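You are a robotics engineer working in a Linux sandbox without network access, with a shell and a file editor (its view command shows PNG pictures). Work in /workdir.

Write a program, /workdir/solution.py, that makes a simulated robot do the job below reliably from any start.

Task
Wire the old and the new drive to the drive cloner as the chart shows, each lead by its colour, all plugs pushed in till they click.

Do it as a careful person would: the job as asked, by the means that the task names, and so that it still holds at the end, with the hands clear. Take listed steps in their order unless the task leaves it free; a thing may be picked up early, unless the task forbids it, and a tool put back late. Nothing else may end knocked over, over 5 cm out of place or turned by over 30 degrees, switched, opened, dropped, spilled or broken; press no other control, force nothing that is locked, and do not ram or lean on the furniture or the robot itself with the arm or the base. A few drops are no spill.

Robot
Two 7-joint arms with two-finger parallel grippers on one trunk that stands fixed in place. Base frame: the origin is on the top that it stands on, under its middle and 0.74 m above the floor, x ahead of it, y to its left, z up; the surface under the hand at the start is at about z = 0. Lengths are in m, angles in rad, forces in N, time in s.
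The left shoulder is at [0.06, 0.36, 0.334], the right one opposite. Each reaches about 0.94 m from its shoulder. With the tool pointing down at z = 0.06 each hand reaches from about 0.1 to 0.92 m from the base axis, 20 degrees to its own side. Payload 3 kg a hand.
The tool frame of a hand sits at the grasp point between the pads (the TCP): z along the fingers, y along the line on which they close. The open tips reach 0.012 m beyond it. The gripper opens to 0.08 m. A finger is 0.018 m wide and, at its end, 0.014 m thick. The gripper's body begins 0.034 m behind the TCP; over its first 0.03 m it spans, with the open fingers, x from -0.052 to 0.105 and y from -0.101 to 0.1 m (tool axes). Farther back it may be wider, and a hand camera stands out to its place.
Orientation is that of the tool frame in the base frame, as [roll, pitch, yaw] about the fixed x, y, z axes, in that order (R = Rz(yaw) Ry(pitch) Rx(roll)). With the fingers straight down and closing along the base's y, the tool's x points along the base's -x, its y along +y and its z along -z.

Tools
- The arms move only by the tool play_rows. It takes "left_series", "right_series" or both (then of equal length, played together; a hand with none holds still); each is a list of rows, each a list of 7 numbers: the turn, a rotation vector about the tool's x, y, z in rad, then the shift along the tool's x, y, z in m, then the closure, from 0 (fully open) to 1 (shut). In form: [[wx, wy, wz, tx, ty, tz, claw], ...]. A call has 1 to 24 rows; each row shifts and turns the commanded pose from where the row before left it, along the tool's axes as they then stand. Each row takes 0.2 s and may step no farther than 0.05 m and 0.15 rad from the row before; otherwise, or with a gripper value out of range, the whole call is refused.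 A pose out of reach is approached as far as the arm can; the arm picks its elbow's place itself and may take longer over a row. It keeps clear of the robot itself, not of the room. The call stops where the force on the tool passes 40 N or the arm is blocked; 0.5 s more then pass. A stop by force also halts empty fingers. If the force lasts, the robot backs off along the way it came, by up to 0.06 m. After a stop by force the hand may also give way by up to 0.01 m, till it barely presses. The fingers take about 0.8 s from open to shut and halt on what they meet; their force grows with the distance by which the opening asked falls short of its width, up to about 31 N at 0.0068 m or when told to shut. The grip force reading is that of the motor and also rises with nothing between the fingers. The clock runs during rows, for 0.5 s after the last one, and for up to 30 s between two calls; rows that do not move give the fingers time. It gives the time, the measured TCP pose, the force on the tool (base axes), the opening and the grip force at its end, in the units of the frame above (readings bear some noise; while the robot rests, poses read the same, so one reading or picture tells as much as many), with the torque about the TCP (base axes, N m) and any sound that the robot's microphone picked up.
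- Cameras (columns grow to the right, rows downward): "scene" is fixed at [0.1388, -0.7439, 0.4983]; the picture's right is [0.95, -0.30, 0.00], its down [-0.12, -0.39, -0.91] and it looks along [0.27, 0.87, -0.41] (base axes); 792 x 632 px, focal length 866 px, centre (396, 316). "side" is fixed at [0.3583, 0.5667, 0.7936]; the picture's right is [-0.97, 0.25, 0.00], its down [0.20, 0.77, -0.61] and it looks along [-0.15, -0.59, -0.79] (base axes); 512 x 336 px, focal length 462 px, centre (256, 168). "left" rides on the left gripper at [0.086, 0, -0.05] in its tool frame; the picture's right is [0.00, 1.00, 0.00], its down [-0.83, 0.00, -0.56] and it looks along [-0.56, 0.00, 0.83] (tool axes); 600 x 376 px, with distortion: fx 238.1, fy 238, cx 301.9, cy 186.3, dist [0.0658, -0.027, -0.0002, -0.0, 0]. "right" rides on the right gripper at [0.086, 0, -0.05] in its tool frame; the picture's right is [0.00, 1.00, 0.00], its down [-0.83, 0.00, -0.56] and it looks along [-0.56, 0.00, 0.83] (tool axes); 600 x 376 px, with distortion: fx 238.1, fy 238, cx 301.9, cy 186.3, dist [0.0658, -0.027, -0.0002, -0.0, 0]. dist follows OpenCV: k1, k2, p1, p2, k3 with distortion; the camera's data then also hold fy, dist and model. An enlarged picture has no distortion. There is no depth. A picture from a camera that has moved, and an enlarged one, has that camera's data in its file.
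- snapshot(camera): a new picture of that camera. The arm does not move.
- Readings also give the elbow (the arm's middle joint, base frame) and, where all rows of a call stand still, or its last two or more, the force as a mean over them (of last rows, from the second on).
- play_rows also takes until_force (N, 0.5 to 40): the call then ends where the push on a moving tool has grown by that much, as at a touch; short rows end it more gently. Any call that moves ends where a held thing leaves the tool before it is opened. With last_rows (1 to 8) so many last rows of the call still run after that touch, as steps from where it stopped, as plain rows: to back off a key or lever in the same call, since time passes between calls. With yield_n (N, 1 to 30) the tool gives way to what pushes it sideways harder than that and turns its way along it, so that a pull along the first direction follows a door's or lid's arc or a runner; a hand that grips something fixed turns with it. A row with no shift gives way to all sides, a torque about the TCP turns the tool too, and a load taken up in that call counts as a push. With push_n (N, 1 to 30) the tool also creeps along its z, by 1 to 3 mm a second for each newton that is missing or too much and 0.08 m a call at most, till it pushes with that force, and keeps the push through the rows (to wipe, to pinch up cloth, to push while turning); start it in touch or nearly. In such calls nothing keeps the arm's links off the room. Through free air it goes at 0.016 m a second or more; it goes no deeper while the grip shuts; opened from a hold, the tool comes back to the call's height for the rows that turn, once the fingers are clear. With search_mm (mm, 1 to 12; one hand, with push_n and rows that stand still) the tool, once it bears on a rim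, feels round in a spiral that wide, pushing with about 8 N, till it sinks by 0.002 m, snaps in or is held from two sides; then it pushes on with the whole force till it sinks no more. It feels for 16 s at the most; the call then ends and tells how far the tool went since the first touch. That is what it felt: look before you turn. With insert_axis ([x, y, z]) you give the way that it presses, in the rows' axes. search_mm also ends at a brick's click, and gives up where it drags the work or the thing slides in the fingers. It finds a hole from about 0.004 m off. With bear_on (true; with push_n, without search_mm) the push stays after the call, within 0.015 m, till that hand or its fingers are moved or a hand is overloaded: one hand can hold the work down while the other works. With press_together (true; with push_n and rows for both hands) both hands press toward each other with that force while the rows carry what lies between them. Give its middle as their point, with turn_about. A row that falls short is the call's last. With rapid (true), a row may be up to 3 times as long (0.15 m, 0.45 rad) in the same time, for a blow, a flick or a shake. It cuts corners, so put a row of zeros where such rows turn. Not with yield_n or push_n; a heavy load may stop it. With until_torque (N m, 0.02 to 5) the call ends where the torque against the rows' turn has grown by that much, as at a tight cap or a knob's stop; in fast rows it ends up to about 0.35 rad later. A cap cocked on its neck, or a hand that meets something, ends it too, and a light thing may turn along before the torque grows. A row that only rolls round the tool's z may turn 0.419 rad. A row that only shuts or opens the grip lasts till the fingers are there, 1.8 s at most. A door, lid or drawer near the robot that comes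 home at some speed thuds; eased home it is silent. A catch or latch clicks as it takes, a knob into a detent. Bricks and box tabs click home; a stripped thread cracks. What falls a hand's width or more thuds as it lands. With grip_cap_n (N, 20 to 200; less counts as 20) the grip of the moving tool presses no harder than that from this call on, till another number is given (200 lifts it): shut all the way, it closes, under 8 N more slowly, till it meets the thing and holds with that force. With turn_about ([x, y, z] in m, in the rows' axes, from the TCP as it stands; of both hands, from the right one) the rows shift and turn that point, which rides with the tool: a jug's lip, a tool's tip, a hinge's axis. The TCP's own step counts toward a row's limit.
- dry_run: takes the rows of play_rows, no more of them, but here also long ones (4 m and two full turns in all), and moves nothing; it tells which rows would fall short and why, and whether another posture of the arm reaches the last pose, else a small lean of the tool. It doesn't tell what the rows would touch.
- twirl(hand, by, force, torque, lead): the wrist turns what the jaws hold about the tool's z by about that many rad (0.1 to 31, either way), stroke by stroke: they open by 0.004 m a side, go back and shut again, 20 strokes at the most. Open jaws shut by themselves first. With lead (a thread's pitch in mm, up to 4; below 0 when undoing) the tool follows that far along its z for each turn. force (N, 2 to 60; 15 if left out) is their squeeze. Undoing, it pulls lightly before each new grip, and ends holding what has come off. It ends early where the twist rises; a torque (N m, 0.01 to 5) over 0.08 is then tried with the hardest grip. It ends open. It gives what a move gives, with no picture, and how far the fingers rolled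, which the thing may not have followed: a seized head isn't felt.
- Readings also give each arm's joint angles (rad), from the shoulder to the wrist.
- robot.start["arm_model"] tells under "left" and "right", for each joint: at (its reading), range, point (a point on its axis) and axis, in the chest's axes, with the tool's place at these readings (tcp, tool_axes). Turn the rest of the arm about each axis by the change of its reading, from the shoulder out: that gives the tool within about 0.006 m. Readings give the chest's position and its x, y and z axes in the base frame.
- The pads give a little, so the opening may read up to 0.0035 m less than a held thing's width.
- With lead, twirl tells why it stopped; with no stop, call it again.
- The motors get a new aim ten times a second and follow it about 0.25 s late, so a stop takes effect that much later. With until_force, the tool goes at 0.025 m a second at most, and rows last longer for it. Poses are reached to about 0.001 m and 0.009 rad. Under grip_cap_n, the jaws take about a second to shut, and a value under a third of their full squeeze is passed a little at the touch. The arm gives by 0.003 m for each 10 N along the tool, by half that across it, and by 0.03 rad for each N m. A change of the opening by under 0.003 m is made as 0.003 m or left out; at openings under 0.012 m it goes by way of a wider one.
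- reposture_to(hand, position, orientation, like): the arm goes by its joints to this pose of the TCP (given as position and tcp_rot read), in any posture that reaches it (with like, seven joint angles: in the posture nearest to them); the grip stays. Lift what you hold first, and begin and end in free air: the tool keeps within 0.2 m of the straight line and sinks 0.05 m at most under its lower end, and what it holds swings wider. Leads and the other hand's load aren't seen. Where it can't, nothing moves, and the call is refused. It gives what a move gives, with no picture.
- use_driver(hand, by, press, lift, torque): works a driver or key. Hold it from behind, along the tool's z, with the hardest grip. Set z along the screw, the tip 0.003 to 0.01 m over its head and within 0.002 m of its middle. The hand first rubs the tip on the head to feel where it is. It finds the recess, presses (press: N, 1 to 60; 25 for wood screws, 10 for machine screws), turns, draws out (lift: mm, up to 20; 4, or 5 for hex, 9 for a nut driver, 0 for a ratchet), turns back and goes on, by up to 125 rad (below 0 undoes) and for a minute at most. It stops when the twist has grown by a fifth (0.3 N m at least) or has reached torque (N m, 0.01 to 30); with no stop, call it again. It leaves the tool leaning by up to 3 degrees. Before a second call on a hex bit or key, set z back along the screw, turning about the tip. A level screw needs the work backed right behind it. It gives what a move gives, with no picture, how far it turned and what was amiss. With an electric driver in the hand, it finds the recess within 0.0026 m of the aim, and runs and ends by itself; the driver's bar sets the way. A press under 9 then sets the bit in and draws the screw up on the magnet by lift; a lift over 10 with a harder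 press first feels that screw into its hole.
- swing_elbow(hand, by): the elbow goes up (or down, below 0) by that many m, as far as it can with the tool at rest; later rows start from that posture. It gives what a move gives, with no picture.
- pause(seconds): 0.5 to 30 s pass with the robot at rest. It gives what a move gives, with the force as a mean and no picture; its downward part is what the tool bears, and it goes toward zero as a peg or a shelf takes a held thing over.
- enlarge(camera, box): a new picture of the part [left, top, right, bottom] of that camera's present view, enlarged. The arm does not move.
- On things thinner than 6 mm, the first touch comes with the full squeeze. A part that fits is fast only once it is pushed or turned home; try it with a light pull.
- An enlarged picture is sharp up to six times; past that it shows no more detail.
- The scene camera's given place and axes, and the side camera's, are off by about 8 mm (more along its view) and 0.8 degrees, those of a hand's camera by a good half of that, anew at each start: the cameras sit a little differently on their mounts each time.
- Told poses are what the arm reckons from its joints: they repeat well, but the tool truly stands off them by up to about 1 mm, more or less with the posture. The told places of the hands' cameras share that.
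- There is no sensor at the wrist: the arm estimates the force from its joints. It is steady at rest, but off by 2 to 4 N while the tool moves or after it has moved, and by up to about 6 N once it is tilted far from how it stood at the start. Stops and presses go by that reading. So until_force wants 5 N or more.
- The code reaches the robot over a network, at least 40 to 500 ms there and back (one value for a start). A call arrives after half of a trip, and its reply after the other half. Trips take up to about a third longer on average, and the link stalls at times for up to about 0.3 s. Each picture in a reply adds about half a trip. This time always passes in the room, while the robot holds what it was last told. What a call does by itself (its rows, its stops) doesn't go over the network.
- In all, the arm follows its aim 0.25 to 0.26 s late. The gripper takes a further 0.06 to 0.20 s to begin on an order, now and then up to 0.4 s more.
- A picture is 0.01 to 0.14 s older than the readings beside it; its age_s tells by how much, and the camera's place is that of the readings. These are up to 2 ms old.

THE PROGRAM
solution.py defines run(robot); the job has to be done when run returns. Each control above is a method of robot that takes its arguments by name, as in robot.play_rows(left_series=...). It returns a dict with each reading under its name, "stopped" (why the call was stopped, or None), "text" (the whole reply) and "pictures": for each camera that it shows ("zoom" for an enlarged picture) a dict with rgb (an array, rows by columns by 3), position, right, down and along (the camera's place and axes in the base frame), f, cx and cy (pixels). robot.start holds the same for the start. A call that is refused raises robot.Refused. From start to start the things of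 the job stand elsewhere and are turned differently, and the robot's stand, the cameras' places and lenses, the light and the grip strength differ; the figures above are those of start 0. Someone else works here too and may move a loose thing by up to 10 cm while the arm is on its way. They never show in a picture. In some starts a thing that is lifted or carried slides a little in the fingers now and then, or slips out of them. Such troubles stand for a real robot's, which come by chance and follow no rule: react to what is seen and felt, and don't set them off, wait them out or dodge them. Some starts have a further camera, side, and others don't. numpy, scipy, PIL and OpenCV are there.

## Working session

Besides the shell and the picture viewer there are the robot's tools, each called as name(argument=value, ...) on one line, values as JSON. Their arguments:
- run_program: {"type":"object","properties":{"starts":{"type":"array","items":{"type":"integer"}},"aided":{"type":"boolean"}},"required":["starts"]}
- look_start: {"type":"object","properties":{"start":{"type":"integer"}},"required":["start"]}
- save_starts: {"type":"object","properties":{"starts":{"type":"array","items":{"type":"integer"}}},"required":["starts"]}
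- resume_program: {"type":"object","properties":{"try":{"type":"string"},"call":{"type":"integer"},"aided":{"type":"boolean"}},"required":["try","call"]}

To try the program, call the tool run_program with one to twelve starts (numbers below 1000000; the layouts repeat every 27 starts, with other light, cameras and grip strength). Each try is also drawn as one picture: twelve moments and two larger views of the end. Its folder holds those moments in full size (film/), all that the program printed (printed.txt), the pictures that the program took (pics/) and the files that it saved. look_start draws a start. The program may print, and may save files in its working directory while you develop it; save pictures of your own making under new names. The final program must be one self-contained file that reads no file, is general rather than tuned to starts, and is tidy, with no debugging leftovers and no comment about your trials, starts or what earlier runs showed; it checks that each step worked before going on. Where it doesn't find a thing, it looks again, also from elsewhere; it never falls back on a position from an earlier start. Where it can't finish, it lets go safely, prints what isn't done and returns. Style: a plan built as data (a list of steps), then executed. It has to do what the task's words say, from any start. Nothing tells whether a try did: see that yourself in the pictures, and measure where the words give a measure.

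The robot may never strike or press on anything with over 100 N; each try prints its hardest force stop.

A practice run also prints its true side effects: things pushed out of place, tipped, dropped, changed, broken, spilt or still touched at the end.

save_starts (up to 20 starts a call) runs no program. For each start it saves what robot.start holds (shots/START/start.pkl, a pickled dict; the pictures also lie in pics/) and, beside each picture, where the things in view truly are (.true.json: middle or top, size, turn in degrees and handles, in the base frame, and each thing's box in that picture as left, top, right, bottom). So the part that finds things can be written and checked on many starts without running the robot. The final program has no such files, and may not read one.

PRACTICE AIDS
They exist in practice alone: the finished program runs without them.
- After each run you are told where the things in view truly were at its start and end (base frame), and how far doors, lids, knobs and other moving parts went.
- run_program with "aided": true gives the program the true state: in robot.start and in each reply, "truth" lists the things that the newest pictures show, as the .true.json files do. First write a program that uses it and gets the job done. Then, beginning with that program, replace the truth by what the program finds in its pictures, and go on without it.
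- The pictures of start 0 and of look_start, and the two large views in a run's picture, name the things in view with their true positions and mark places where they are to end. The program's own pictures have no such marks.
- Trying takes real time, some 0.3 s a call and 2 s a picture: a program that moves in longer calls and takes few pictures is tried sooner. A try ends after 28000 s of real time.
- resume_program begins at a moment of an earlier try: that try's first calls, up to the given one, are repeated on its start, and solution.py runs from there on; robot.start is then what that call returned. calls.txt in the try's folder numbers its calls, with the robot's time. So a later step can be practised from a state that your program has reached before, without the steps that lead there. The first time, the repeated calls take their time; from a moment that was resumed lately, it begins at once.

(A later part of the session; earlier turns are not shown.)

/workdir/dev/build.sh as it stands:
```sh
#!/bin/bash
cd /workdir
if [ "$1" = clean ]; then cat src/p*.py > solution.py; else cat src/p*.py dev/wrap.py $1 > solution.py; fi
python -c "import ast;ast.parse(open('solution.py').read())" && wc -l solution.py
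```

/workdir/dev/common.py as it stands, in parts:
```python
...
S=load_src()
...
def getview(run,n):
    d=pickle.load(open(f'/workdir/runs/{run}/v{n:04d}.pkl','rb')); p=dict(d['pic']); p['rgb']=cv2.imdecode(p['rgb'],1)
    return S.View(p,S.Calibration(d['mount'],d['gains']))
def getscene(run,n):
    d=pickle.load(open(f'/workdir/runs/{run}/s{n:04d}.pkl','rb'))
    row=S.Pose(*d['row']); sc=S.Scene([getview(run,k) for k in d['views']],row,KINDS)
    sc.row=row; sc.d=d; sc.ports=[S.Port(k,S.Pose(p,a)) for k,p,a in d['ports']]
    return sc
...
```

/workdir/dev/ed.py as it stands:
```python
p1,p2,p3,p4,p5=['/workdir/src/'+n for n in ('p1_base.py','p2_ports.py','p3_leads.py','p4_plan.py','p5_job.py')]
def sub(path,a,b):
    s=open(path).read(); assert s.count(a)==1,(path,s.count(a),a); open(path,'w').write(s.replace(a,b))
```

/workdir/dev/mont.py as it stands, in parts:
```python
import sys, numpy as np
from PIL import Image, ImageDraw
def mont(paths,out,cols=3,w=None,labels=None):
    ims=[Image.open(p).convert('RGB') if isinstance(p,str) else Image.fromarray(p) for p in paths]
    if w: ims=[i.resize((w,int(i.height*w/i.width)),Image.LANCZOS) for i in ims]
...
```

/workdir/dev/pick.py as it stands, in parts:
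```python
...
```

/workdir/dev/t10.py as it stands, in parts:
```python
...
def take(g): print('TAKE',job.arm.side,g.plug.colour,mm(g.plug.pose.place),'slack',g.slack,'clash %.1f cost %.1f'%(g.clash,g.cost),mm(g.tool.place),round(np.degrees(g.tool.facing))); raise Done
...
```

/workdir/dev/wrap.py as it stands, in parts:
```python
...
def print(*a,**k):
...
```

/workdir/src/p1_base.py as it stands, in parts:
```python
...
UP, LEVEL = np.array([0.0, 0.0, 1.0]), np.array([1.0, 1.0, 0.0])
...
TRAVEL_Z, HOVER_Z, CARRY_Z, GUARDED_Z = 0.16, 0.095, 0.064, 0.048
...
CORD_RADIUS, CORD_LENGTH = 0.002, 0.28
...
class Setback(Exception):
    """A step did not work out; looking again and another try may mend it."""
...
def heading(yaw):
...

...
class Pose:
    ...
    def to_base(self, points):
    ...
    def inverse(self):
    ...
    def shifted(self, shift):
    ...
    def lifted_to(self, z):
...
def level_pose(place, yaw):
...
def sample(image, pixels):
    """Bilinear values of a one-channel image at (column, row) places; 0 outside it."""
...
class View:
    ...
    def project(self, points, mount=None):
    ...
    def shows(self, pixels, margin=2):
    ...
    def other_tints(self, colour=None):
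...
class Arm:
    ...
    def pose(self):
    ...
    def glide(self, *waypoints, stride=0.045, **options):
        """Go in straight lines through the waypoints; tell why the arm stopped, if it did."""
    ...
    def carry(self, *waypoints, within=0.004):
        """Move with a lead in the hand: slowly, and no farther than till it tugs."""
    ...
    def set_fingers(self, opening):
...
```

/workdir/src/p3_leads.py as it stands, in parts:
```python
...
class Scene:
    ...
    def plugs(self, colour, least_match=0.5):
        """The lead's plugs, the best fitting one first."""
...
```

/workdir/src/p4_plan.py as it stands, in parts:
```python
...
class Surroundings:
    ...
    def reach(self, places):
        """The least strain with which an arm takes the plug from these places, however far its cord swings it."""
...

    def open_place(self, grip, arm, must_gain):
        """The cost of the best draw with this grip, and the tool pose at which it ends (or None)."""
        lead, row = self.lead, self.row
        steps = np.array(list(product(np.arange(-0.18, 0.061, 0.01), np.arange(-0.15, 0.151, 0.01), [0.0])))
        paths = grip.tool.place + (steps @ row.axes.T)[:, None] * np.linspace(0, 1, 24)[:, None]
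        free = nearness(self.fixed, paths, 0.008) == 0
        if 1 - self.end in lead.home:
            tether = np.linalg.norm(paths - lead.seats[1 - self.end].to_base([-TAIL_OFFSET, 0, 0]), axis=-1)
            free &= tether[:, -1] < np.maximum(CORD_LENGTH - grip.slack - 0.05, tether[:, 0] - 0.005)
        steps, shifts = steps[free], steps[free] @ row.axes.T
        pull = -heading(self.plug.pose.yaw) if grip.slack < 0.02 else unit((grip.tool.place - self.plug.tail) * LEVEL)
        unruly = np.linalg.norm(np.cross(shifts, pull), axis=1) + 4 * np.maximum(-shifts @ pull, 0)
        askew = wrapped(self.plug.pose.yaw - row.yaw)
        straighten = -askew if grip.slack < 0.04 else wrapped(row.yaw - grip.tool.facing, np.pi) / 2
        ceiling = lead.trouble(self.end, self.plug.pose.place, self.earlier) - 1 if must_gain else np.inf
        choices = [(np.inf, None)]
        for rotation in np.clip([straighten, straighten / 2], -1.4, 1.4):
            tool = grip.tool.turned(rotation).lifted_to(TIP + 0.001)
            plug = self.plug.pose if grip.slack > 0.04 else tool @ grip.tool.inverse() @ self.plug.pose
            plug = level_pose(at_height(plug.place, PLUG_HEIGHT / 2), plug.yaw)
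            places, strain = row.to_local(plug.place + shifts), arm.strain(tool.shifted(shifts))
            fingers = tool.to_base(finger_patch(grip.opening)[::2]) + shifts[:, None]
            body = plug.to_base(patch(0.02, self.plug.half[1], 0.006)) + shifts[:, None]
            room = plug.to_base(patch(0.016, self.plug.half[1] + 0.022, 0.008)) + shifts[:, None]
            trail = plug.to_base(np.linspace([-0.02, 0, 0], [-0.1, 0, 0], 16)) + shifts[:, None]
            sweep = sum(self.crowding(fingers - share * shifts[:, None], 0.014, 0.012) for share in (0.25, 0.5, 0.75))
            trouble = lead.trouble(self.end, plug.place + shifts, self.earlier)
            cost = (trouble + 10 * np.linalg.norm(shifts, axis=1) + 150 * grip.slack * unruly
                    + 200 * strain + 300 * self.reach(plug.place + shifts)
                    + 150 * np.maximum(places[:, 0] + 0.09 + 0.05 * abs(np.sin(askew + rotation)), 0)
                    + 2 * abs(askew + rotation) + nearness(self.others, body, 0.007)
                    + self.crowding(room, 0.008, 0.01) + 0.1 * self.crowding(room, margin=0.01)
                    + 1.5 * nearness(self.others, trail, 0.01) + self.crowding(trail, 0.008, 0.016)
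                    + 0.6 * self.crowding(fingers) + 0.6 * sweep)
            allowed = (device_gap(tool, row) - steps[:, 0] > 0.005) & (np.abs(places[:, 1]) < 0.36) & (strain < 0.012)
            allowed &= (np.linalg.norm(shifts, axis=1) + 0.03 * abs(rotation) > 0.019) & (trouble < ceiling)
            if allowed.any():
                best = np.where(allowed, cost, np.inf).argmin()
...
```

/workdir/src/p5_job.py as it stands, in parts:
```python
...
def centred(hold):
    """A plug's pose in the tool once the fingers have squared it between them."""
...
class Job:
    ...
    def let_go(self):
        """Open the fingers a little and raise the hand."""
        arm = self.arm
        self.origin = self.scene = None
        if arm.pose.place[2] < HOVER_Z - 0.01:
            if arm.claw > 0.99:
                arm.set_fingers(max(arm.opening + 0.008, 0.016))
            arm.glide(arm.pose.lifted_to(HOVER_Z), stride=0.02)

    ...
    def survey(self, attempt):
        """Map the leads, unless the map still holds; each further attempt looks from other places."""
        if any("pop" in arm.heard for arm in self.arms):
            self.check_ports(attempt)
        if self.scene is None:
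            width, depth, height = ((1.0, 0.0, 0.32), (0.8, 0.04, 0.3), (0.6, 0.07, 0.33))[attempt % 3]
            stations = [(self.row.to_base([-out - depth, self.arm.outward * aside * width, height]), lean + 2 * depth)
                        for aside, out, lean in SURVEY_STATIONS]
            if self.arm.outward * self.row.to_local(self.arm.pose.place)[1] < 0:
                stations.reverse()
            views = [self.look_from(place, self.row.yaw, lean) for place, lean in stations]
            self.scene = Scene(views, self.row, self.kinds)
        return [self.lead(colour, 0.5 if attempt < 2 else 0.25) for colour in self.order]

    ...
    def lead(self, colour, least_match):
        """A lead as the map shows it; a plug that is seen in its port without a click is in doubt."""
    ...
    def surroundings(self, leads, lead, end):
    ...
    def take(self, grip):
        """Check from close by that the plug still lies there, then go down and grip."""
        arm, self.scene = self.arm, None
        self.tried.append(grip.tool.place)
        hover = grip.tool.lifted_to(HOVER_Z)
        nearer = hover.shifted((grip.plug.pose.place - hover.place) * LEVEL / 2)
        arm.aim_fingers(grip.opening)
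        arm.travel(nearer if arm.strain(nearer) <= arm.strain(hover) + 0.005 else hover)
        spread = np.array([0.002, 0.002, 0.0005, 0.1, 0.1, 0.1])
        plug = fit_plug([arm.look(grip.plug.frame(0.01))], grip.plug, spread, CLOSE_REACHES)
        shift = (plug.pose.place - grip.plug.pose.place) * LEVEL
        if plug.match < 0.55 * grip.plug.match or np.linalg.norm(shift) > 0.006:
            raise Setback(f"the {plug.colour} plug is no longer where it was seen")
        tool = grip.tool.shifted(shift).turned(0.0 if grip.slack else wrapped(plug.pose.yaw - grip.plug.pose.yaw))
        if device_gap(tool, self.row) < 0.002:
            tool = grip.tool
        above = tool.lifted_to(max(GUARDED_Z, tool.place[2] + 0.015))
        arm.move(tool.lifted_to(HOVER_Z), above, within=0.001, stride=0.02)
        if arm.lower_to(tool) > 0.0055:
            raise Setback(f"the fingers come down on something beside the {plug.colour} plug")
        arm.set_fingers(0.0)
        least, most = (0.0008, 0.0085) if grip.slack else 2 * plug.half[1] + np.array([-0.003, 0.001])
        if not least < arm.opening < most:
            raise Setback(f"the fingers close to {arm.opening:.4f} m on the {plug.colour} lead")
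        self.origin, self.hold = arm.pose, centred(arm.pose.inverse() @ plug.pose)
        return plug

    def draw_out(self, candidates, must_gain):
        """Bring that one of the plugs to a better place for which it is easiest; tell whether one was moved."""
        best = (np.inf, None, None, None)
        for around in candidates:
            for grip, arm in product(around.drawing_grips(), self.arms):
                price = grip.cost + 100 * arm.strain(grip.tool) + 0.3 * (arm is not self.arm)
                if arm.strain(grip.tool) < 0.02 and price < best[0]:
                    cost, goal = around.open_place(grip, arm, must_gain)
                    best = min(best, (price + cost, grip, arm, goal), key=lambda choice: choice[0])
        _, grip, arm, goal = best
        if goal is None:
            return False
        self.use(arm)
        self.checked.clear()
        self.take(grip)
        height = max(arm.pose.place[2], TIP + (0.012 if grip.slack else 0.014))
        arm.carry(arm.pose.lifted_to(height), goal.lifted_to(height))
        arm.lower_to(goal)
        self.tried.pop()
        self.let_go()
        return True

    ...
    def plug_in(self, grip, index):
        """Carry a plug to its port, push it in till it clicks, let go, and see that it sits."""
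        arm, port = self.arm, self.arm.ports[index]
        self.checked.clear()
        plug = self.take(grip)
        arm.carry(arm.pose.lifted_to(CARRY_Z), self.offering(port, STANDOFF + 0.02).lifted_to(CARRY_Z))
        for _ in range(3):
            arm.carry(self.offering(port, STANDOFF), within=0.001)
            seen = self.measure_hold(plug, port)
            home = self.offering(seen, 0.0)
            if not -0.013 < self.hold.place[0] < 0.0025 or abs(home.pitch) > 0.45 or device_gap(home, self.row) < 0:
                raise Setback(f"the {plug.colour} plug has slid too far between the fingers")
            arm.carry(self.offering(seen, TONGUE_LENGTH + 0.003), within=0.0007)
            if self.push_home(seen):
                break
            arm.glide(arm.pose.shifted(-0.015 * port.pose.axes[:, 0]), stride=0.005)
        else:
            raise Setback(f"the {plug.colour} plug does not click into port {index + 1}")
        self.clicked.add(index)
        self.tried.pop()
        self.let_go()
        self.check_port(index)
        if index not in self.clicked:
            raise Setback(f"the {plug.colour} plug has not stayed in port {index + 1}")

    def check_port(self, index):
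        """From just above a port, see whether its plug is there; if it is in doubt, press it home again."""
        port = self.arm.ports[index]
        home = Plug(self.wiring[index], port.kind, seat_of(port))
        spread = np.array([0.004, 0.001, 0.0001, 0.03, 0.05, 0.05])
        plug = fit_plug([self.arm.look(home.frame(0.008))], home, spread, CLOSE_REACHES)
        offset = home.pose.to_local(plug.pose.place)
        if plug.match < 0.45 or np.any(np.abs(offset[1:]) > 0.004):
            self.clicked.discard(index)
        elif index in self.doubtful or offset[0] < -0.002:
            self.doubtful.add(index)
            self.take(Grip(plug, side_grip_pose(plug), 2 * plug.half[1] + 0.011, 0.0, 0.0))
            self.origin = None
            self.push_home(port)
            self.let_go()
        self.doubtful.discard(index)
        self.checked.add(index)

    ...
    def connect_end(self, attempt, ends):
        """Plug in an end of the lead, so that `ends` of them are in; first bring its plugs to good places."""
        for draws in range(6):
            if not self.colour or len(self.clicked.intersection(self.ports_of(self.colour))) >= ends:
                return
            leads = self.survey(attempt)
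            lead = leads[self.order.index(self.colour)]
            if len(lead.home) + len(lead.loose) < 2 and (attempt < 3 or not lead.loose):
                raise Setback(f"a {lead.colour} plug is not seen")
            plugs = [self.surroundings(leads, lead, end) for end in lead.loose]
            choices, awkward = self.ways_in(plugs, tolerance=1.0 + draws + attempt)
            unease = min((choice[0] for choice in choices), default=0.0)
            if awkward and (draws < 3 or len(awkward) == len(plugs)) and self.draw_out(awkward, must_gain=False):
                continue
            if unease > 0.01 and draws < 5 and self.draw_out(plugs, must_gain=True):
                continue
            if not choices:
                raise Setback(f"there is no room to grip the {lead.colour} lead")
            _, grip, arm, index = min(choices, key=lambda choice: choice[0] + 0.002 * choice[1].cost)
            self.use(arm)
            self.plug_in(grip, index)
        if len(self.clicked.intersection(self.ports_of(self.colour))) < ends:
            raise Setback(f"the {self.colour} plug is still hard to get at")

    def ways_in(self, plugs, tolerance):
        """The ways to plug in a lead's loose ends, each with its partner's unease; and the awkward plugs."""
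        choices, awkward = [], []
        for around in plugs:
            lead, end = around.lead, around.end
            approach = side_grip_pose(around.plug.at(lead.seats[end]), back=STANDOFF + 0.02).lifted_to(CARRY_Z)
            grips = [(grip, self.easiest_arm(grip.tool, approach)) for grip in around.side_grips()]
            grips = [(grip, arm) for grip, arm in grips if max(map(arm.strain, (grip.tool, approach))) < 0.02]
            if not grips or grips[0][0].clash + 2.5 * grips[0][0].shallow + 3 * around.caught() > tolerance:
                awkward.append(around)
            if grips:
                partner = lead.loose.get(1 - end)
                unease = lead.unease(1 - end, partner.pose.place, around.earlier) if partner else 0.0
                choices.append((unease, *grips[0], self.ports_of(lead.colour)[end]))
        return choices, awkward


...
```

```bash
cd /workdir/dev && python pick.py 017_22:430 017_6:296 017_6:326 017_6:f337 017_4:261 017_4:285 017_4:f408 017_4:426 017_19:420 017_19:445 017_19:470 017_19:497; grep -v '\]        ' ../runs/017_start19/log.txt | cut -c1-165 | awk -F'[[ ]' '($2>=497 && $2<=540)' | grep -E 'take|drawn|PLUG|survey'; grep -E '^\[261 ' ../runs/017_start4/log.txt | cut -c1-140 | grep -E 'DRAW|option|####' | head -12
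```

```text
[497 t=734] survey left [488, 491, 494, 497]
[497 t=734] take left blue [284.7, -118.2, 6.0] yaw 18 pitch 0 roll 11 m0.91 tool [251.7, -129.6, 12.5] yaw -3 lean -0 clash 5.0 cost 6.7 slack 0.015 strain 0.000
[509 t=758]   drawn True [191.5, -189.4, 95.1] yaw -21 lean -0
[522 t=770] survey left [513, 516, 519, 522]
[522 t=770] PLUG into 4
[522 t=770] take left blue [222.3, -188.3, 4.9] yaw 9 pitch 0 roll 1 m0.99 tool [218.3, -188.9, 13.3] yaw 9 lean 4 clash 0.0 cost 0.0 slack 0.000 strain 0.000
[261 t=341] #### order ['yellow', 'red', 'blue', 'green'] blue
[261 t=341] DRAW [('green', 1)] True
[261 t=341]        option green [322.4, -88.3, 5.4] slack 0.000 grip 0.0 place 1.9 [249.2, -160.5, 13.5] yaw 0 lean 5
[261 t=341]        option green [322.4, -88.3, 5.4] slack 0.000 grip 0.0 place 3.9 [259.0, -80.5, 13.5] yaw 0 lean 5
[261 t=341]        option green [322.4, -88.3, 5.4] slack 0.010 grip 0.6 place 2.1 [217.2, -154.5, 13.5] yaw 0 lean -0
[261 t=341]        option green [322.4, -88.3, 5.4] slack 0.010 grip 0.6 place 3.8 [237.1, -84.5, 13.5] yaw 0 lean -0
[261 t=341]        option green [322.4, -88.3, 5.4] slack 0.020 grip 0.8 place 2.0 [208.9, -160.0, 13.5] yaw 1 lean -0
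[261 t=341]        option green [322.4, -88.3, 5.4] slack 0.020 grip 0.8 place 4.2 [228.7, -79.9, 13.5] yaw 1 lean -0Traceback (most recent call last):
  File "/workdir/dev/pick.py", line 9, in <module>
    d=pickle.load(open(f'/workdir/runs/{run}/s{int(n):04d}.pkl','rb'))
                  ~~~~^^^^^^^^^^^^^^^^^^^^^^^^^^^^^^^^^^^^^^^^^^^^^^^
FileNotFoundError: [Errno 2] No such file or directory: '/workdir/runs/017_start6/s0326.pkl'
```

View /workdir/dev/m1.png

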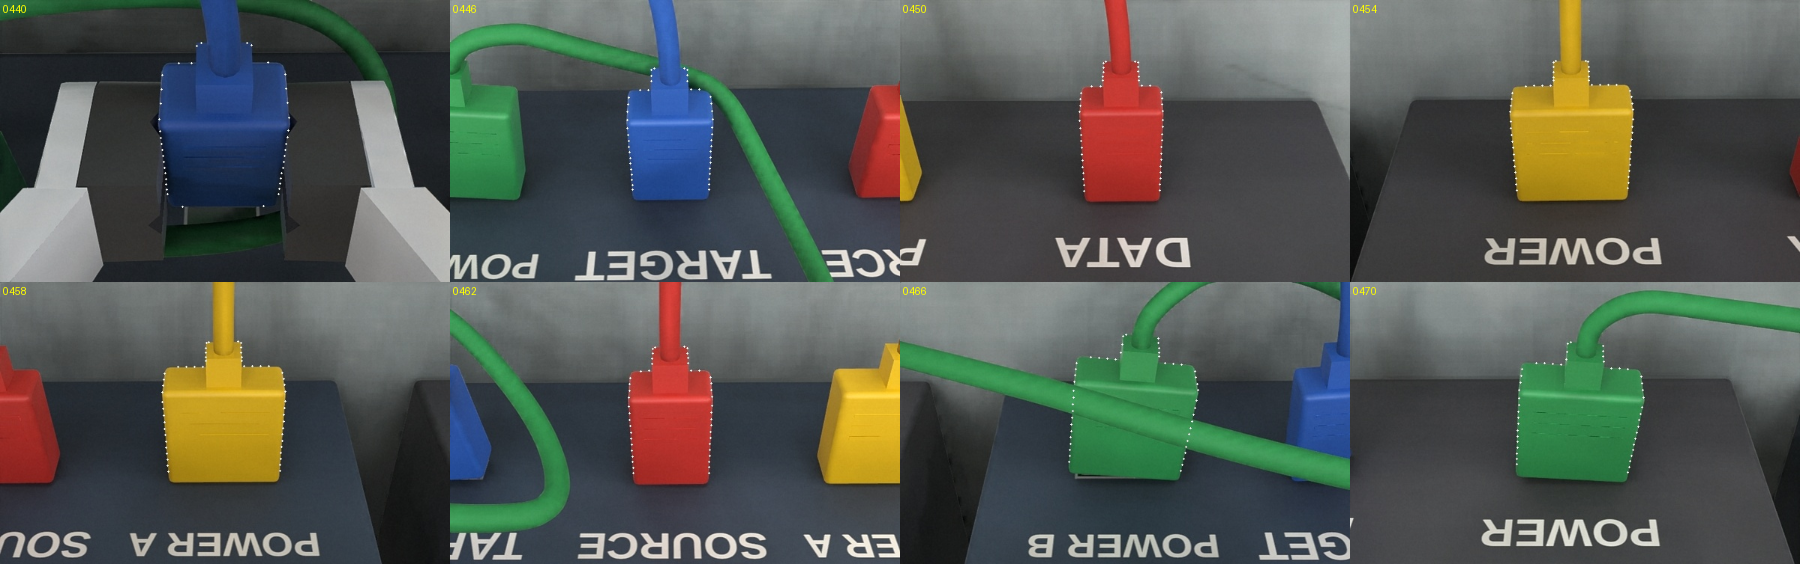

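```bash
cd /workdir/dev && python pick.py 017_22:430 017_6:296 017_6:324 017_6:f337 017_4:261 017_4:285 017_4:f408 017_4:426 017_19:420 017_19:445 017_19:470 017_19:497
```

```text
(no output)
```

View /workdir/dev/m1.png

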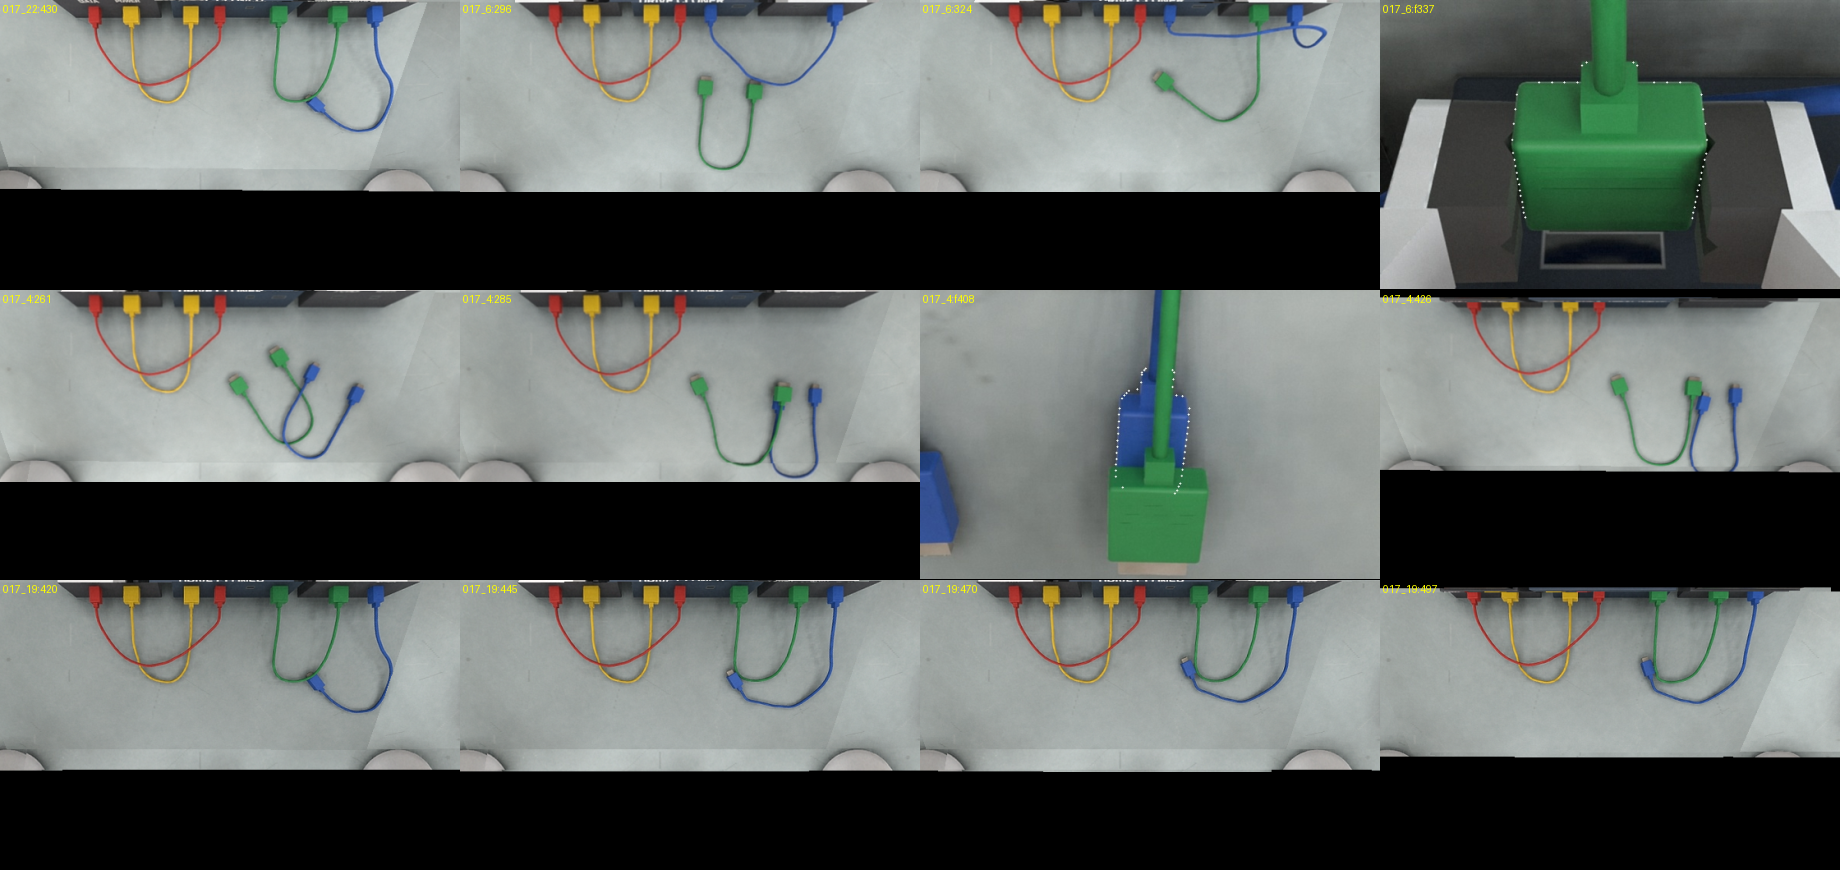

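```bash
cd /workdir/dev && cat > t12.py <<'E'
from common import *
import re
res=[];offs=[]
for d in sorted(glob.glob('/workdir/runs/01[5-9]_start*')):
    L=open(d+'/log.txt').read().split('\n'); run=d.split('/')[-1]
    for i,l in enumerate(L[:-1]):
        m=re.search(r'fit (\d+) (\w+) \[(.*?)\] yaw (\S+) pitch (\S+).*moved \[(.*?)\]',l)
        if m and ' hold ' in L[i+1]:
            v=getview(run,int(m[1])); pl=S.level_pose(np.array(eval(m[3]))/1000,0)
            pts=pl.to_base(np.array([[0.02,y,z] for y in np.linspace(-.006,.006,7) for z in np.linspace(0.003,0.016,14)]))
            px=v.project(pts); ok=v.shows(px)
            res.append((np.mean(S.sample(v.other_tints(m[2]),px[ok])>0.5),ok.mean(),run,int(m[1])))
        elif m and eval(m[3])[2]>30 and 'fit' not in L[i+1][:22] or m and eval(m[3])[2]>30 and 'hold' not in L[i+1]: offs.append(eval(m[6]))
for r in sorted(res)[::-1][:9]: print('%.2f %.2f'%r[:2],*r[2:])
print(len(res),len(offs),np.percentile(np.array(offs)[:,0],[0,1,5,50,95,100]))
E
python t12.py; grep -h ' fit ' ../runs/017_start6/log.txt | grep -E '^\[306' | cut -c1-60; grep -B1 -h ' hold ' ../runs/015_start0/log.txt | grep fit | tail -1 | cut -c1-60
```

```text
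0.61 0.57 015_start0 362
0.43 0.71 017_start22 440
0.42 0.79 015_start20 505
0.37 0.86 015_start20 499
0.25 0.79 017_start22 217
0.24 0.64 015_start0 139
0.21 0.79 017_start6 306
0.17 0.71 017_start4 242
0.13 0.86 017_start7 215
199 358 [-1.9   -1.243 -0.815 -0.1    0.6    2.1  ]
[306 t=567]   fit 306 green [384.3, -220.9, 37.2] yaw -0 pit
[362 t=662]   fit 362 red [331.2, 25.2, 37.3] yaw 0 pitch -2
```

```bash
cd /workdir/dev && python pick.py 017_22:f217 015_0:f139 017_4:f242 017_7:f215
```

```text
(no output)
```

View /workdir/dev/m1.png

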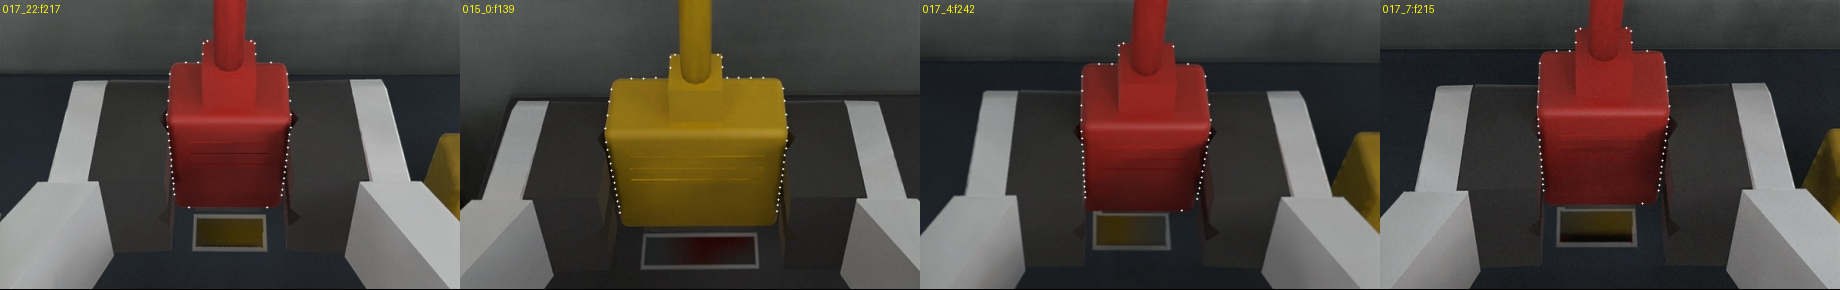

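```bash
cd /workdir/dev && python - <<'E'
from ed import *
# slide out from under any cord before lifting
sub(p5,'''        self.origin, self.hold = arm.pose, centred(arm.pose.inverse() @ plug.pose)
        return plug
''','''        self.origin, self.hold = arm.pose, centred(arm.pose.inverse() @ plug.pose)
        return plug

    def slide_back(self, plug):
        """Draw the gripped plug back along the top, so that its tongue does not lift a cord."""
        self.arm.glide(self.arm.pose.shifted(0.0015 * UP - 0.02 * heading(plug.pose.yaw)), stride=0.005, until_force=12)
''')
sub(p5,'''        self.take(grip)
        height =''','''        plug = self.take(grip)
        if not grip.slack:
            self.slide_back(plug)
        height =''')
sub(p5,'''        plug = self.take(grip)
        arm.carry(arm.pose.lifted_to(CARRY_Z)''','''        plug = self.take(grip)
        self.slide_back(plug)
        arm.carry(arm.pose.lifted_to(CARRY_Z)''')
# two-stage release
sub(p5,'''        """Open the fingers a little and raise the hand."""''','''        """Open the fingers a little, then wide once they are over the leads, and raise the hand."""''')
sub(p5,'''                arm.set_fingers(max(arm.opening + 0.008, 0.016))
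''','''                arm.set_fingers(max(arm.opening + 0.009, 0.016))
                arm.glide(arm.pose.shifted(0.014 * UP), stride=0.007)
                arm.set_fingers(0.045)
''')
# slack in the cord of a lead that is home at one end
sub(p4,'''    def open_place(self, grip, arm, must_gain):''','''    def tautness(self, plug, shifts):
        """How much (m) cord the shifted plug would lack to lie at ease, if its other end is home."""
        if 1 - self.end not in self.lead.home:
            return 0.0
        span = plug.to_base([-0.04, 0, 0]) + shifts - self.lead.seats[1 - self.end].to_base([-0.04, 0, 0])
        return np.maximum(np.linalg.norm(span, axis=1) - CORD_LENGTH + 0.075, 0.0)

    def open_place(self, grip, arm, must_gain):''')
sub(p4,'np.clip([straighten, straighten / 2], -1.4, 1.4)','np.clip(straighten, -1.4, 1.4) * np.array([1.0, 0.6, 0.2] if abs(straighten) > 0.3 else [1.0])')
sub(p4,'300 * self.reach(plug.place + shifts)\n','300 * self.reach(plug.place + shifts) + 200 * self.tautness(plug, shifts)\n')
# hidden plugs
sub(p5,'''            if len(lead.home) + len(lead.loose) < 2 and (attempt < 3 or not lead.loose):
                raise Setback(f"a {lead.colour} plug is not seen")
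''','''            if len(lead.home) + len(lead.loose) < 2:
                if draws < 2 and self.uncover(leads, lead):
                    continue
                if attempt < 3 or not lead.loose:
                    raise Setback(f"a {lead.colour} plug is not seen")
''')
sub(p5,'''    def ways_in(self, plugs, tolerance):''','''    def uncover(self, leads, lead):
        """Move away a plug that lies on this lead and may hide one of its plugs; tell whether there was one."""
        cloud = self.scene.clouds[lead.colour]
        on_top = [self.surroundings(leads, other, end) for other in leads for end, plug in other.loose.items()
                  if other is not lead and np.sum(np.linalg.norm(cloud - plug.pose.place, axis=1) < 0.025) > 30]
        return self.draw_out(on_top, must_gain=False)

    def ways_in(self, plugs, tolerance):''')
sub(p5,'0.5 if attempt < 2 else 0.25','0.55 if attempt < 3 else 0.3')
sub(p5,'offset[0] < -0.002:','offset[0] < -0.0015:')
E
python t10.py 017_start4 285 blue | tail -4;  python t10.py 017_start19 420 blue | tail -4; python t10.py 015_start8 215 red | tail -3; cd .. && dev/build.sh; grep -h survey -A9 runs/01[67]_start*/log.txt | grep -oE 'm[01]\.[0-9]+$' | sort | cut -c1-4 | uniq -c
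```

```text
blue [253.0, -227.0, 5.0] -1 0.99
blue [240.0, -161.0, 6.0] 179 0.41
['yellow', 'red', 'blue', 'green'] blue
room ok
   opt blue [259.0, -206.0, 4.0] left slack 0.010 grip 2.0 place 4.9 ([-40.0, 50.0, 1.0], -8)
   opt blue [259.0, -206.0, 4.0] left slack 0.020 grip 2.3 place 10.0 ([30.0, 120.0, 1.0], -8)
TAKE left blue [259.0, -206.0, 4.0] slack 0.0 clash 1.8 cost 1.8 [256.0, -208.0, 13.0] 38
0.7s
   opt red [151.0, 122.0, 6.0] right slack 0.020 grip 2.3 place 4.4 ([10.0, -10.0, 1.0], 13)
TAKE right red [151.0, 122.0, 6.0] slack 0.0 clash 0.0 cost 1.5 [149.0, 126.0, 13.0] 115
0.3s
1514 solution.py
      1 m0.3
      8 m0.4
      2 m0.5
     14 m0.7
    241 m0.8
   1821 m0.9
    233 m1.0Traceback (most recent call last):
  File "/workdir/dev/t10.py", line 28, in <module>
    job.make_room(0); print('room ok'); job.connect_end(0,1); job.connect_end(0,2)
                                        ~~~~~~~~~~~~~~~^^^^^
  File "/workdir/src/p5_job.py", line 339, in connect_end
    raise Setback(f"a {lead.colour} plug is not seen")
sol.Setback: a blue plug is not seen
```

```bash
cd /workdir/dev && python - <<'E'
from common import *
for n in (285,297):
    sc=getscene('017_start4',n)
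    for c in ('green','blue'):
        for p in sc.plugs(c,0.1): print(n,c,(p.pose.place*1000).round(),round(np.degrees(p.pose.yaw)),'%.2f'%p.match,[int(np.sum(np.linalg.norm(sc.clouds['blue']-p.pose.place,axis=1)<r)) for r in (.02,.025,.03,.04)])
E
python t10.py 017_start4 285 blue 2>&1 | head -14
```

```text
285 green [270. -15.   6.] 25 0.96 [0, 0, 0, 0]
285 green [ 256. -161.   15.] -6 0.85 [0, 13, 113, 308]
285 blue [ 253. -227.    5.] -1 0.99 [1046, 1088, 1122, 1194]
285 blue [ 240. -161.    6.] 179 0.41 [308, 308, 308, 308]
297 green [270. -16.   6.] 24 0.97 [0, 0, 0, 0]
297 green [ 256. -161.   15.] -6 0.84 [2, 43, 227, 421]
297 blue [ 253. -227.    5.] -1 0.99 [1231, 1283, 1320, 1408]
297 blue [ 240. -161.    6.] 178 0.49 [417, 421, 421, 423]
red [403.0, 25.0, 37.0] 0 0.97
red [403.0, 230.0, 36.0] 0 0.91
yellow [403.0, 72.0, 37.0] 0 0.93
yellow [403.0, 170.0, 37.0] 0 0.87
green [270.0, -15.0, 6.0] 25 0.96
green [256.0, -161.0, 15.0] -6 0.85
blue [253.0, -227.0, 5.0] -1 0.99
blue [240.0, -161.0, 6.0] 179 0.41
['yellow', 'red', 'blue', 'green'] blue
room ok
Traceback (most recent call last):
  File "/workdir/dev/t10.py", line 28, in <module>
    job.make_room(0); print('room ok'); job.connect_end(0,1); job.connect_end(0,2)
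                                        ~~~~~~~~~~~~~~~^^^^^
```

```bash
cd /workdir/dev && python - <<'E'
from ed import *
sub(p5,'''                  if other is not lead and np.sum(np.linalg.norm(cloud - plug.pose.place, axis=1) < 0.025) > 30]''',
'''                  if other is not lead and plug.pose.place[2] > 0.008
                  and np.any(np.linalg.norm(cloud - plug.pose.place, axis=1) < 0.04)]''')
sub(p5,'0.55 if attempt < 3 else 0.3','0.6 if attempt < 3 else 0.3')
E
python t10.py 017_start4 285 blue 2>&1 | tail -5; cd .. && dev/build.sh
```

```text
['yellow', 'red', 'blue', 'green'] blue
room ok
   opt green [256.0, -161.0, 15.0] left slack 0.000 grip 0.0 place 0.5 ([-0.0, 40.0, -8.0], 7)
TAKE left green [256.0, -161.0, 15.0] slack 0.0 clash 0.0 cost 0.0 [252.0, -161.0, 22.0] -6
0.2s
1515 solution.py
```

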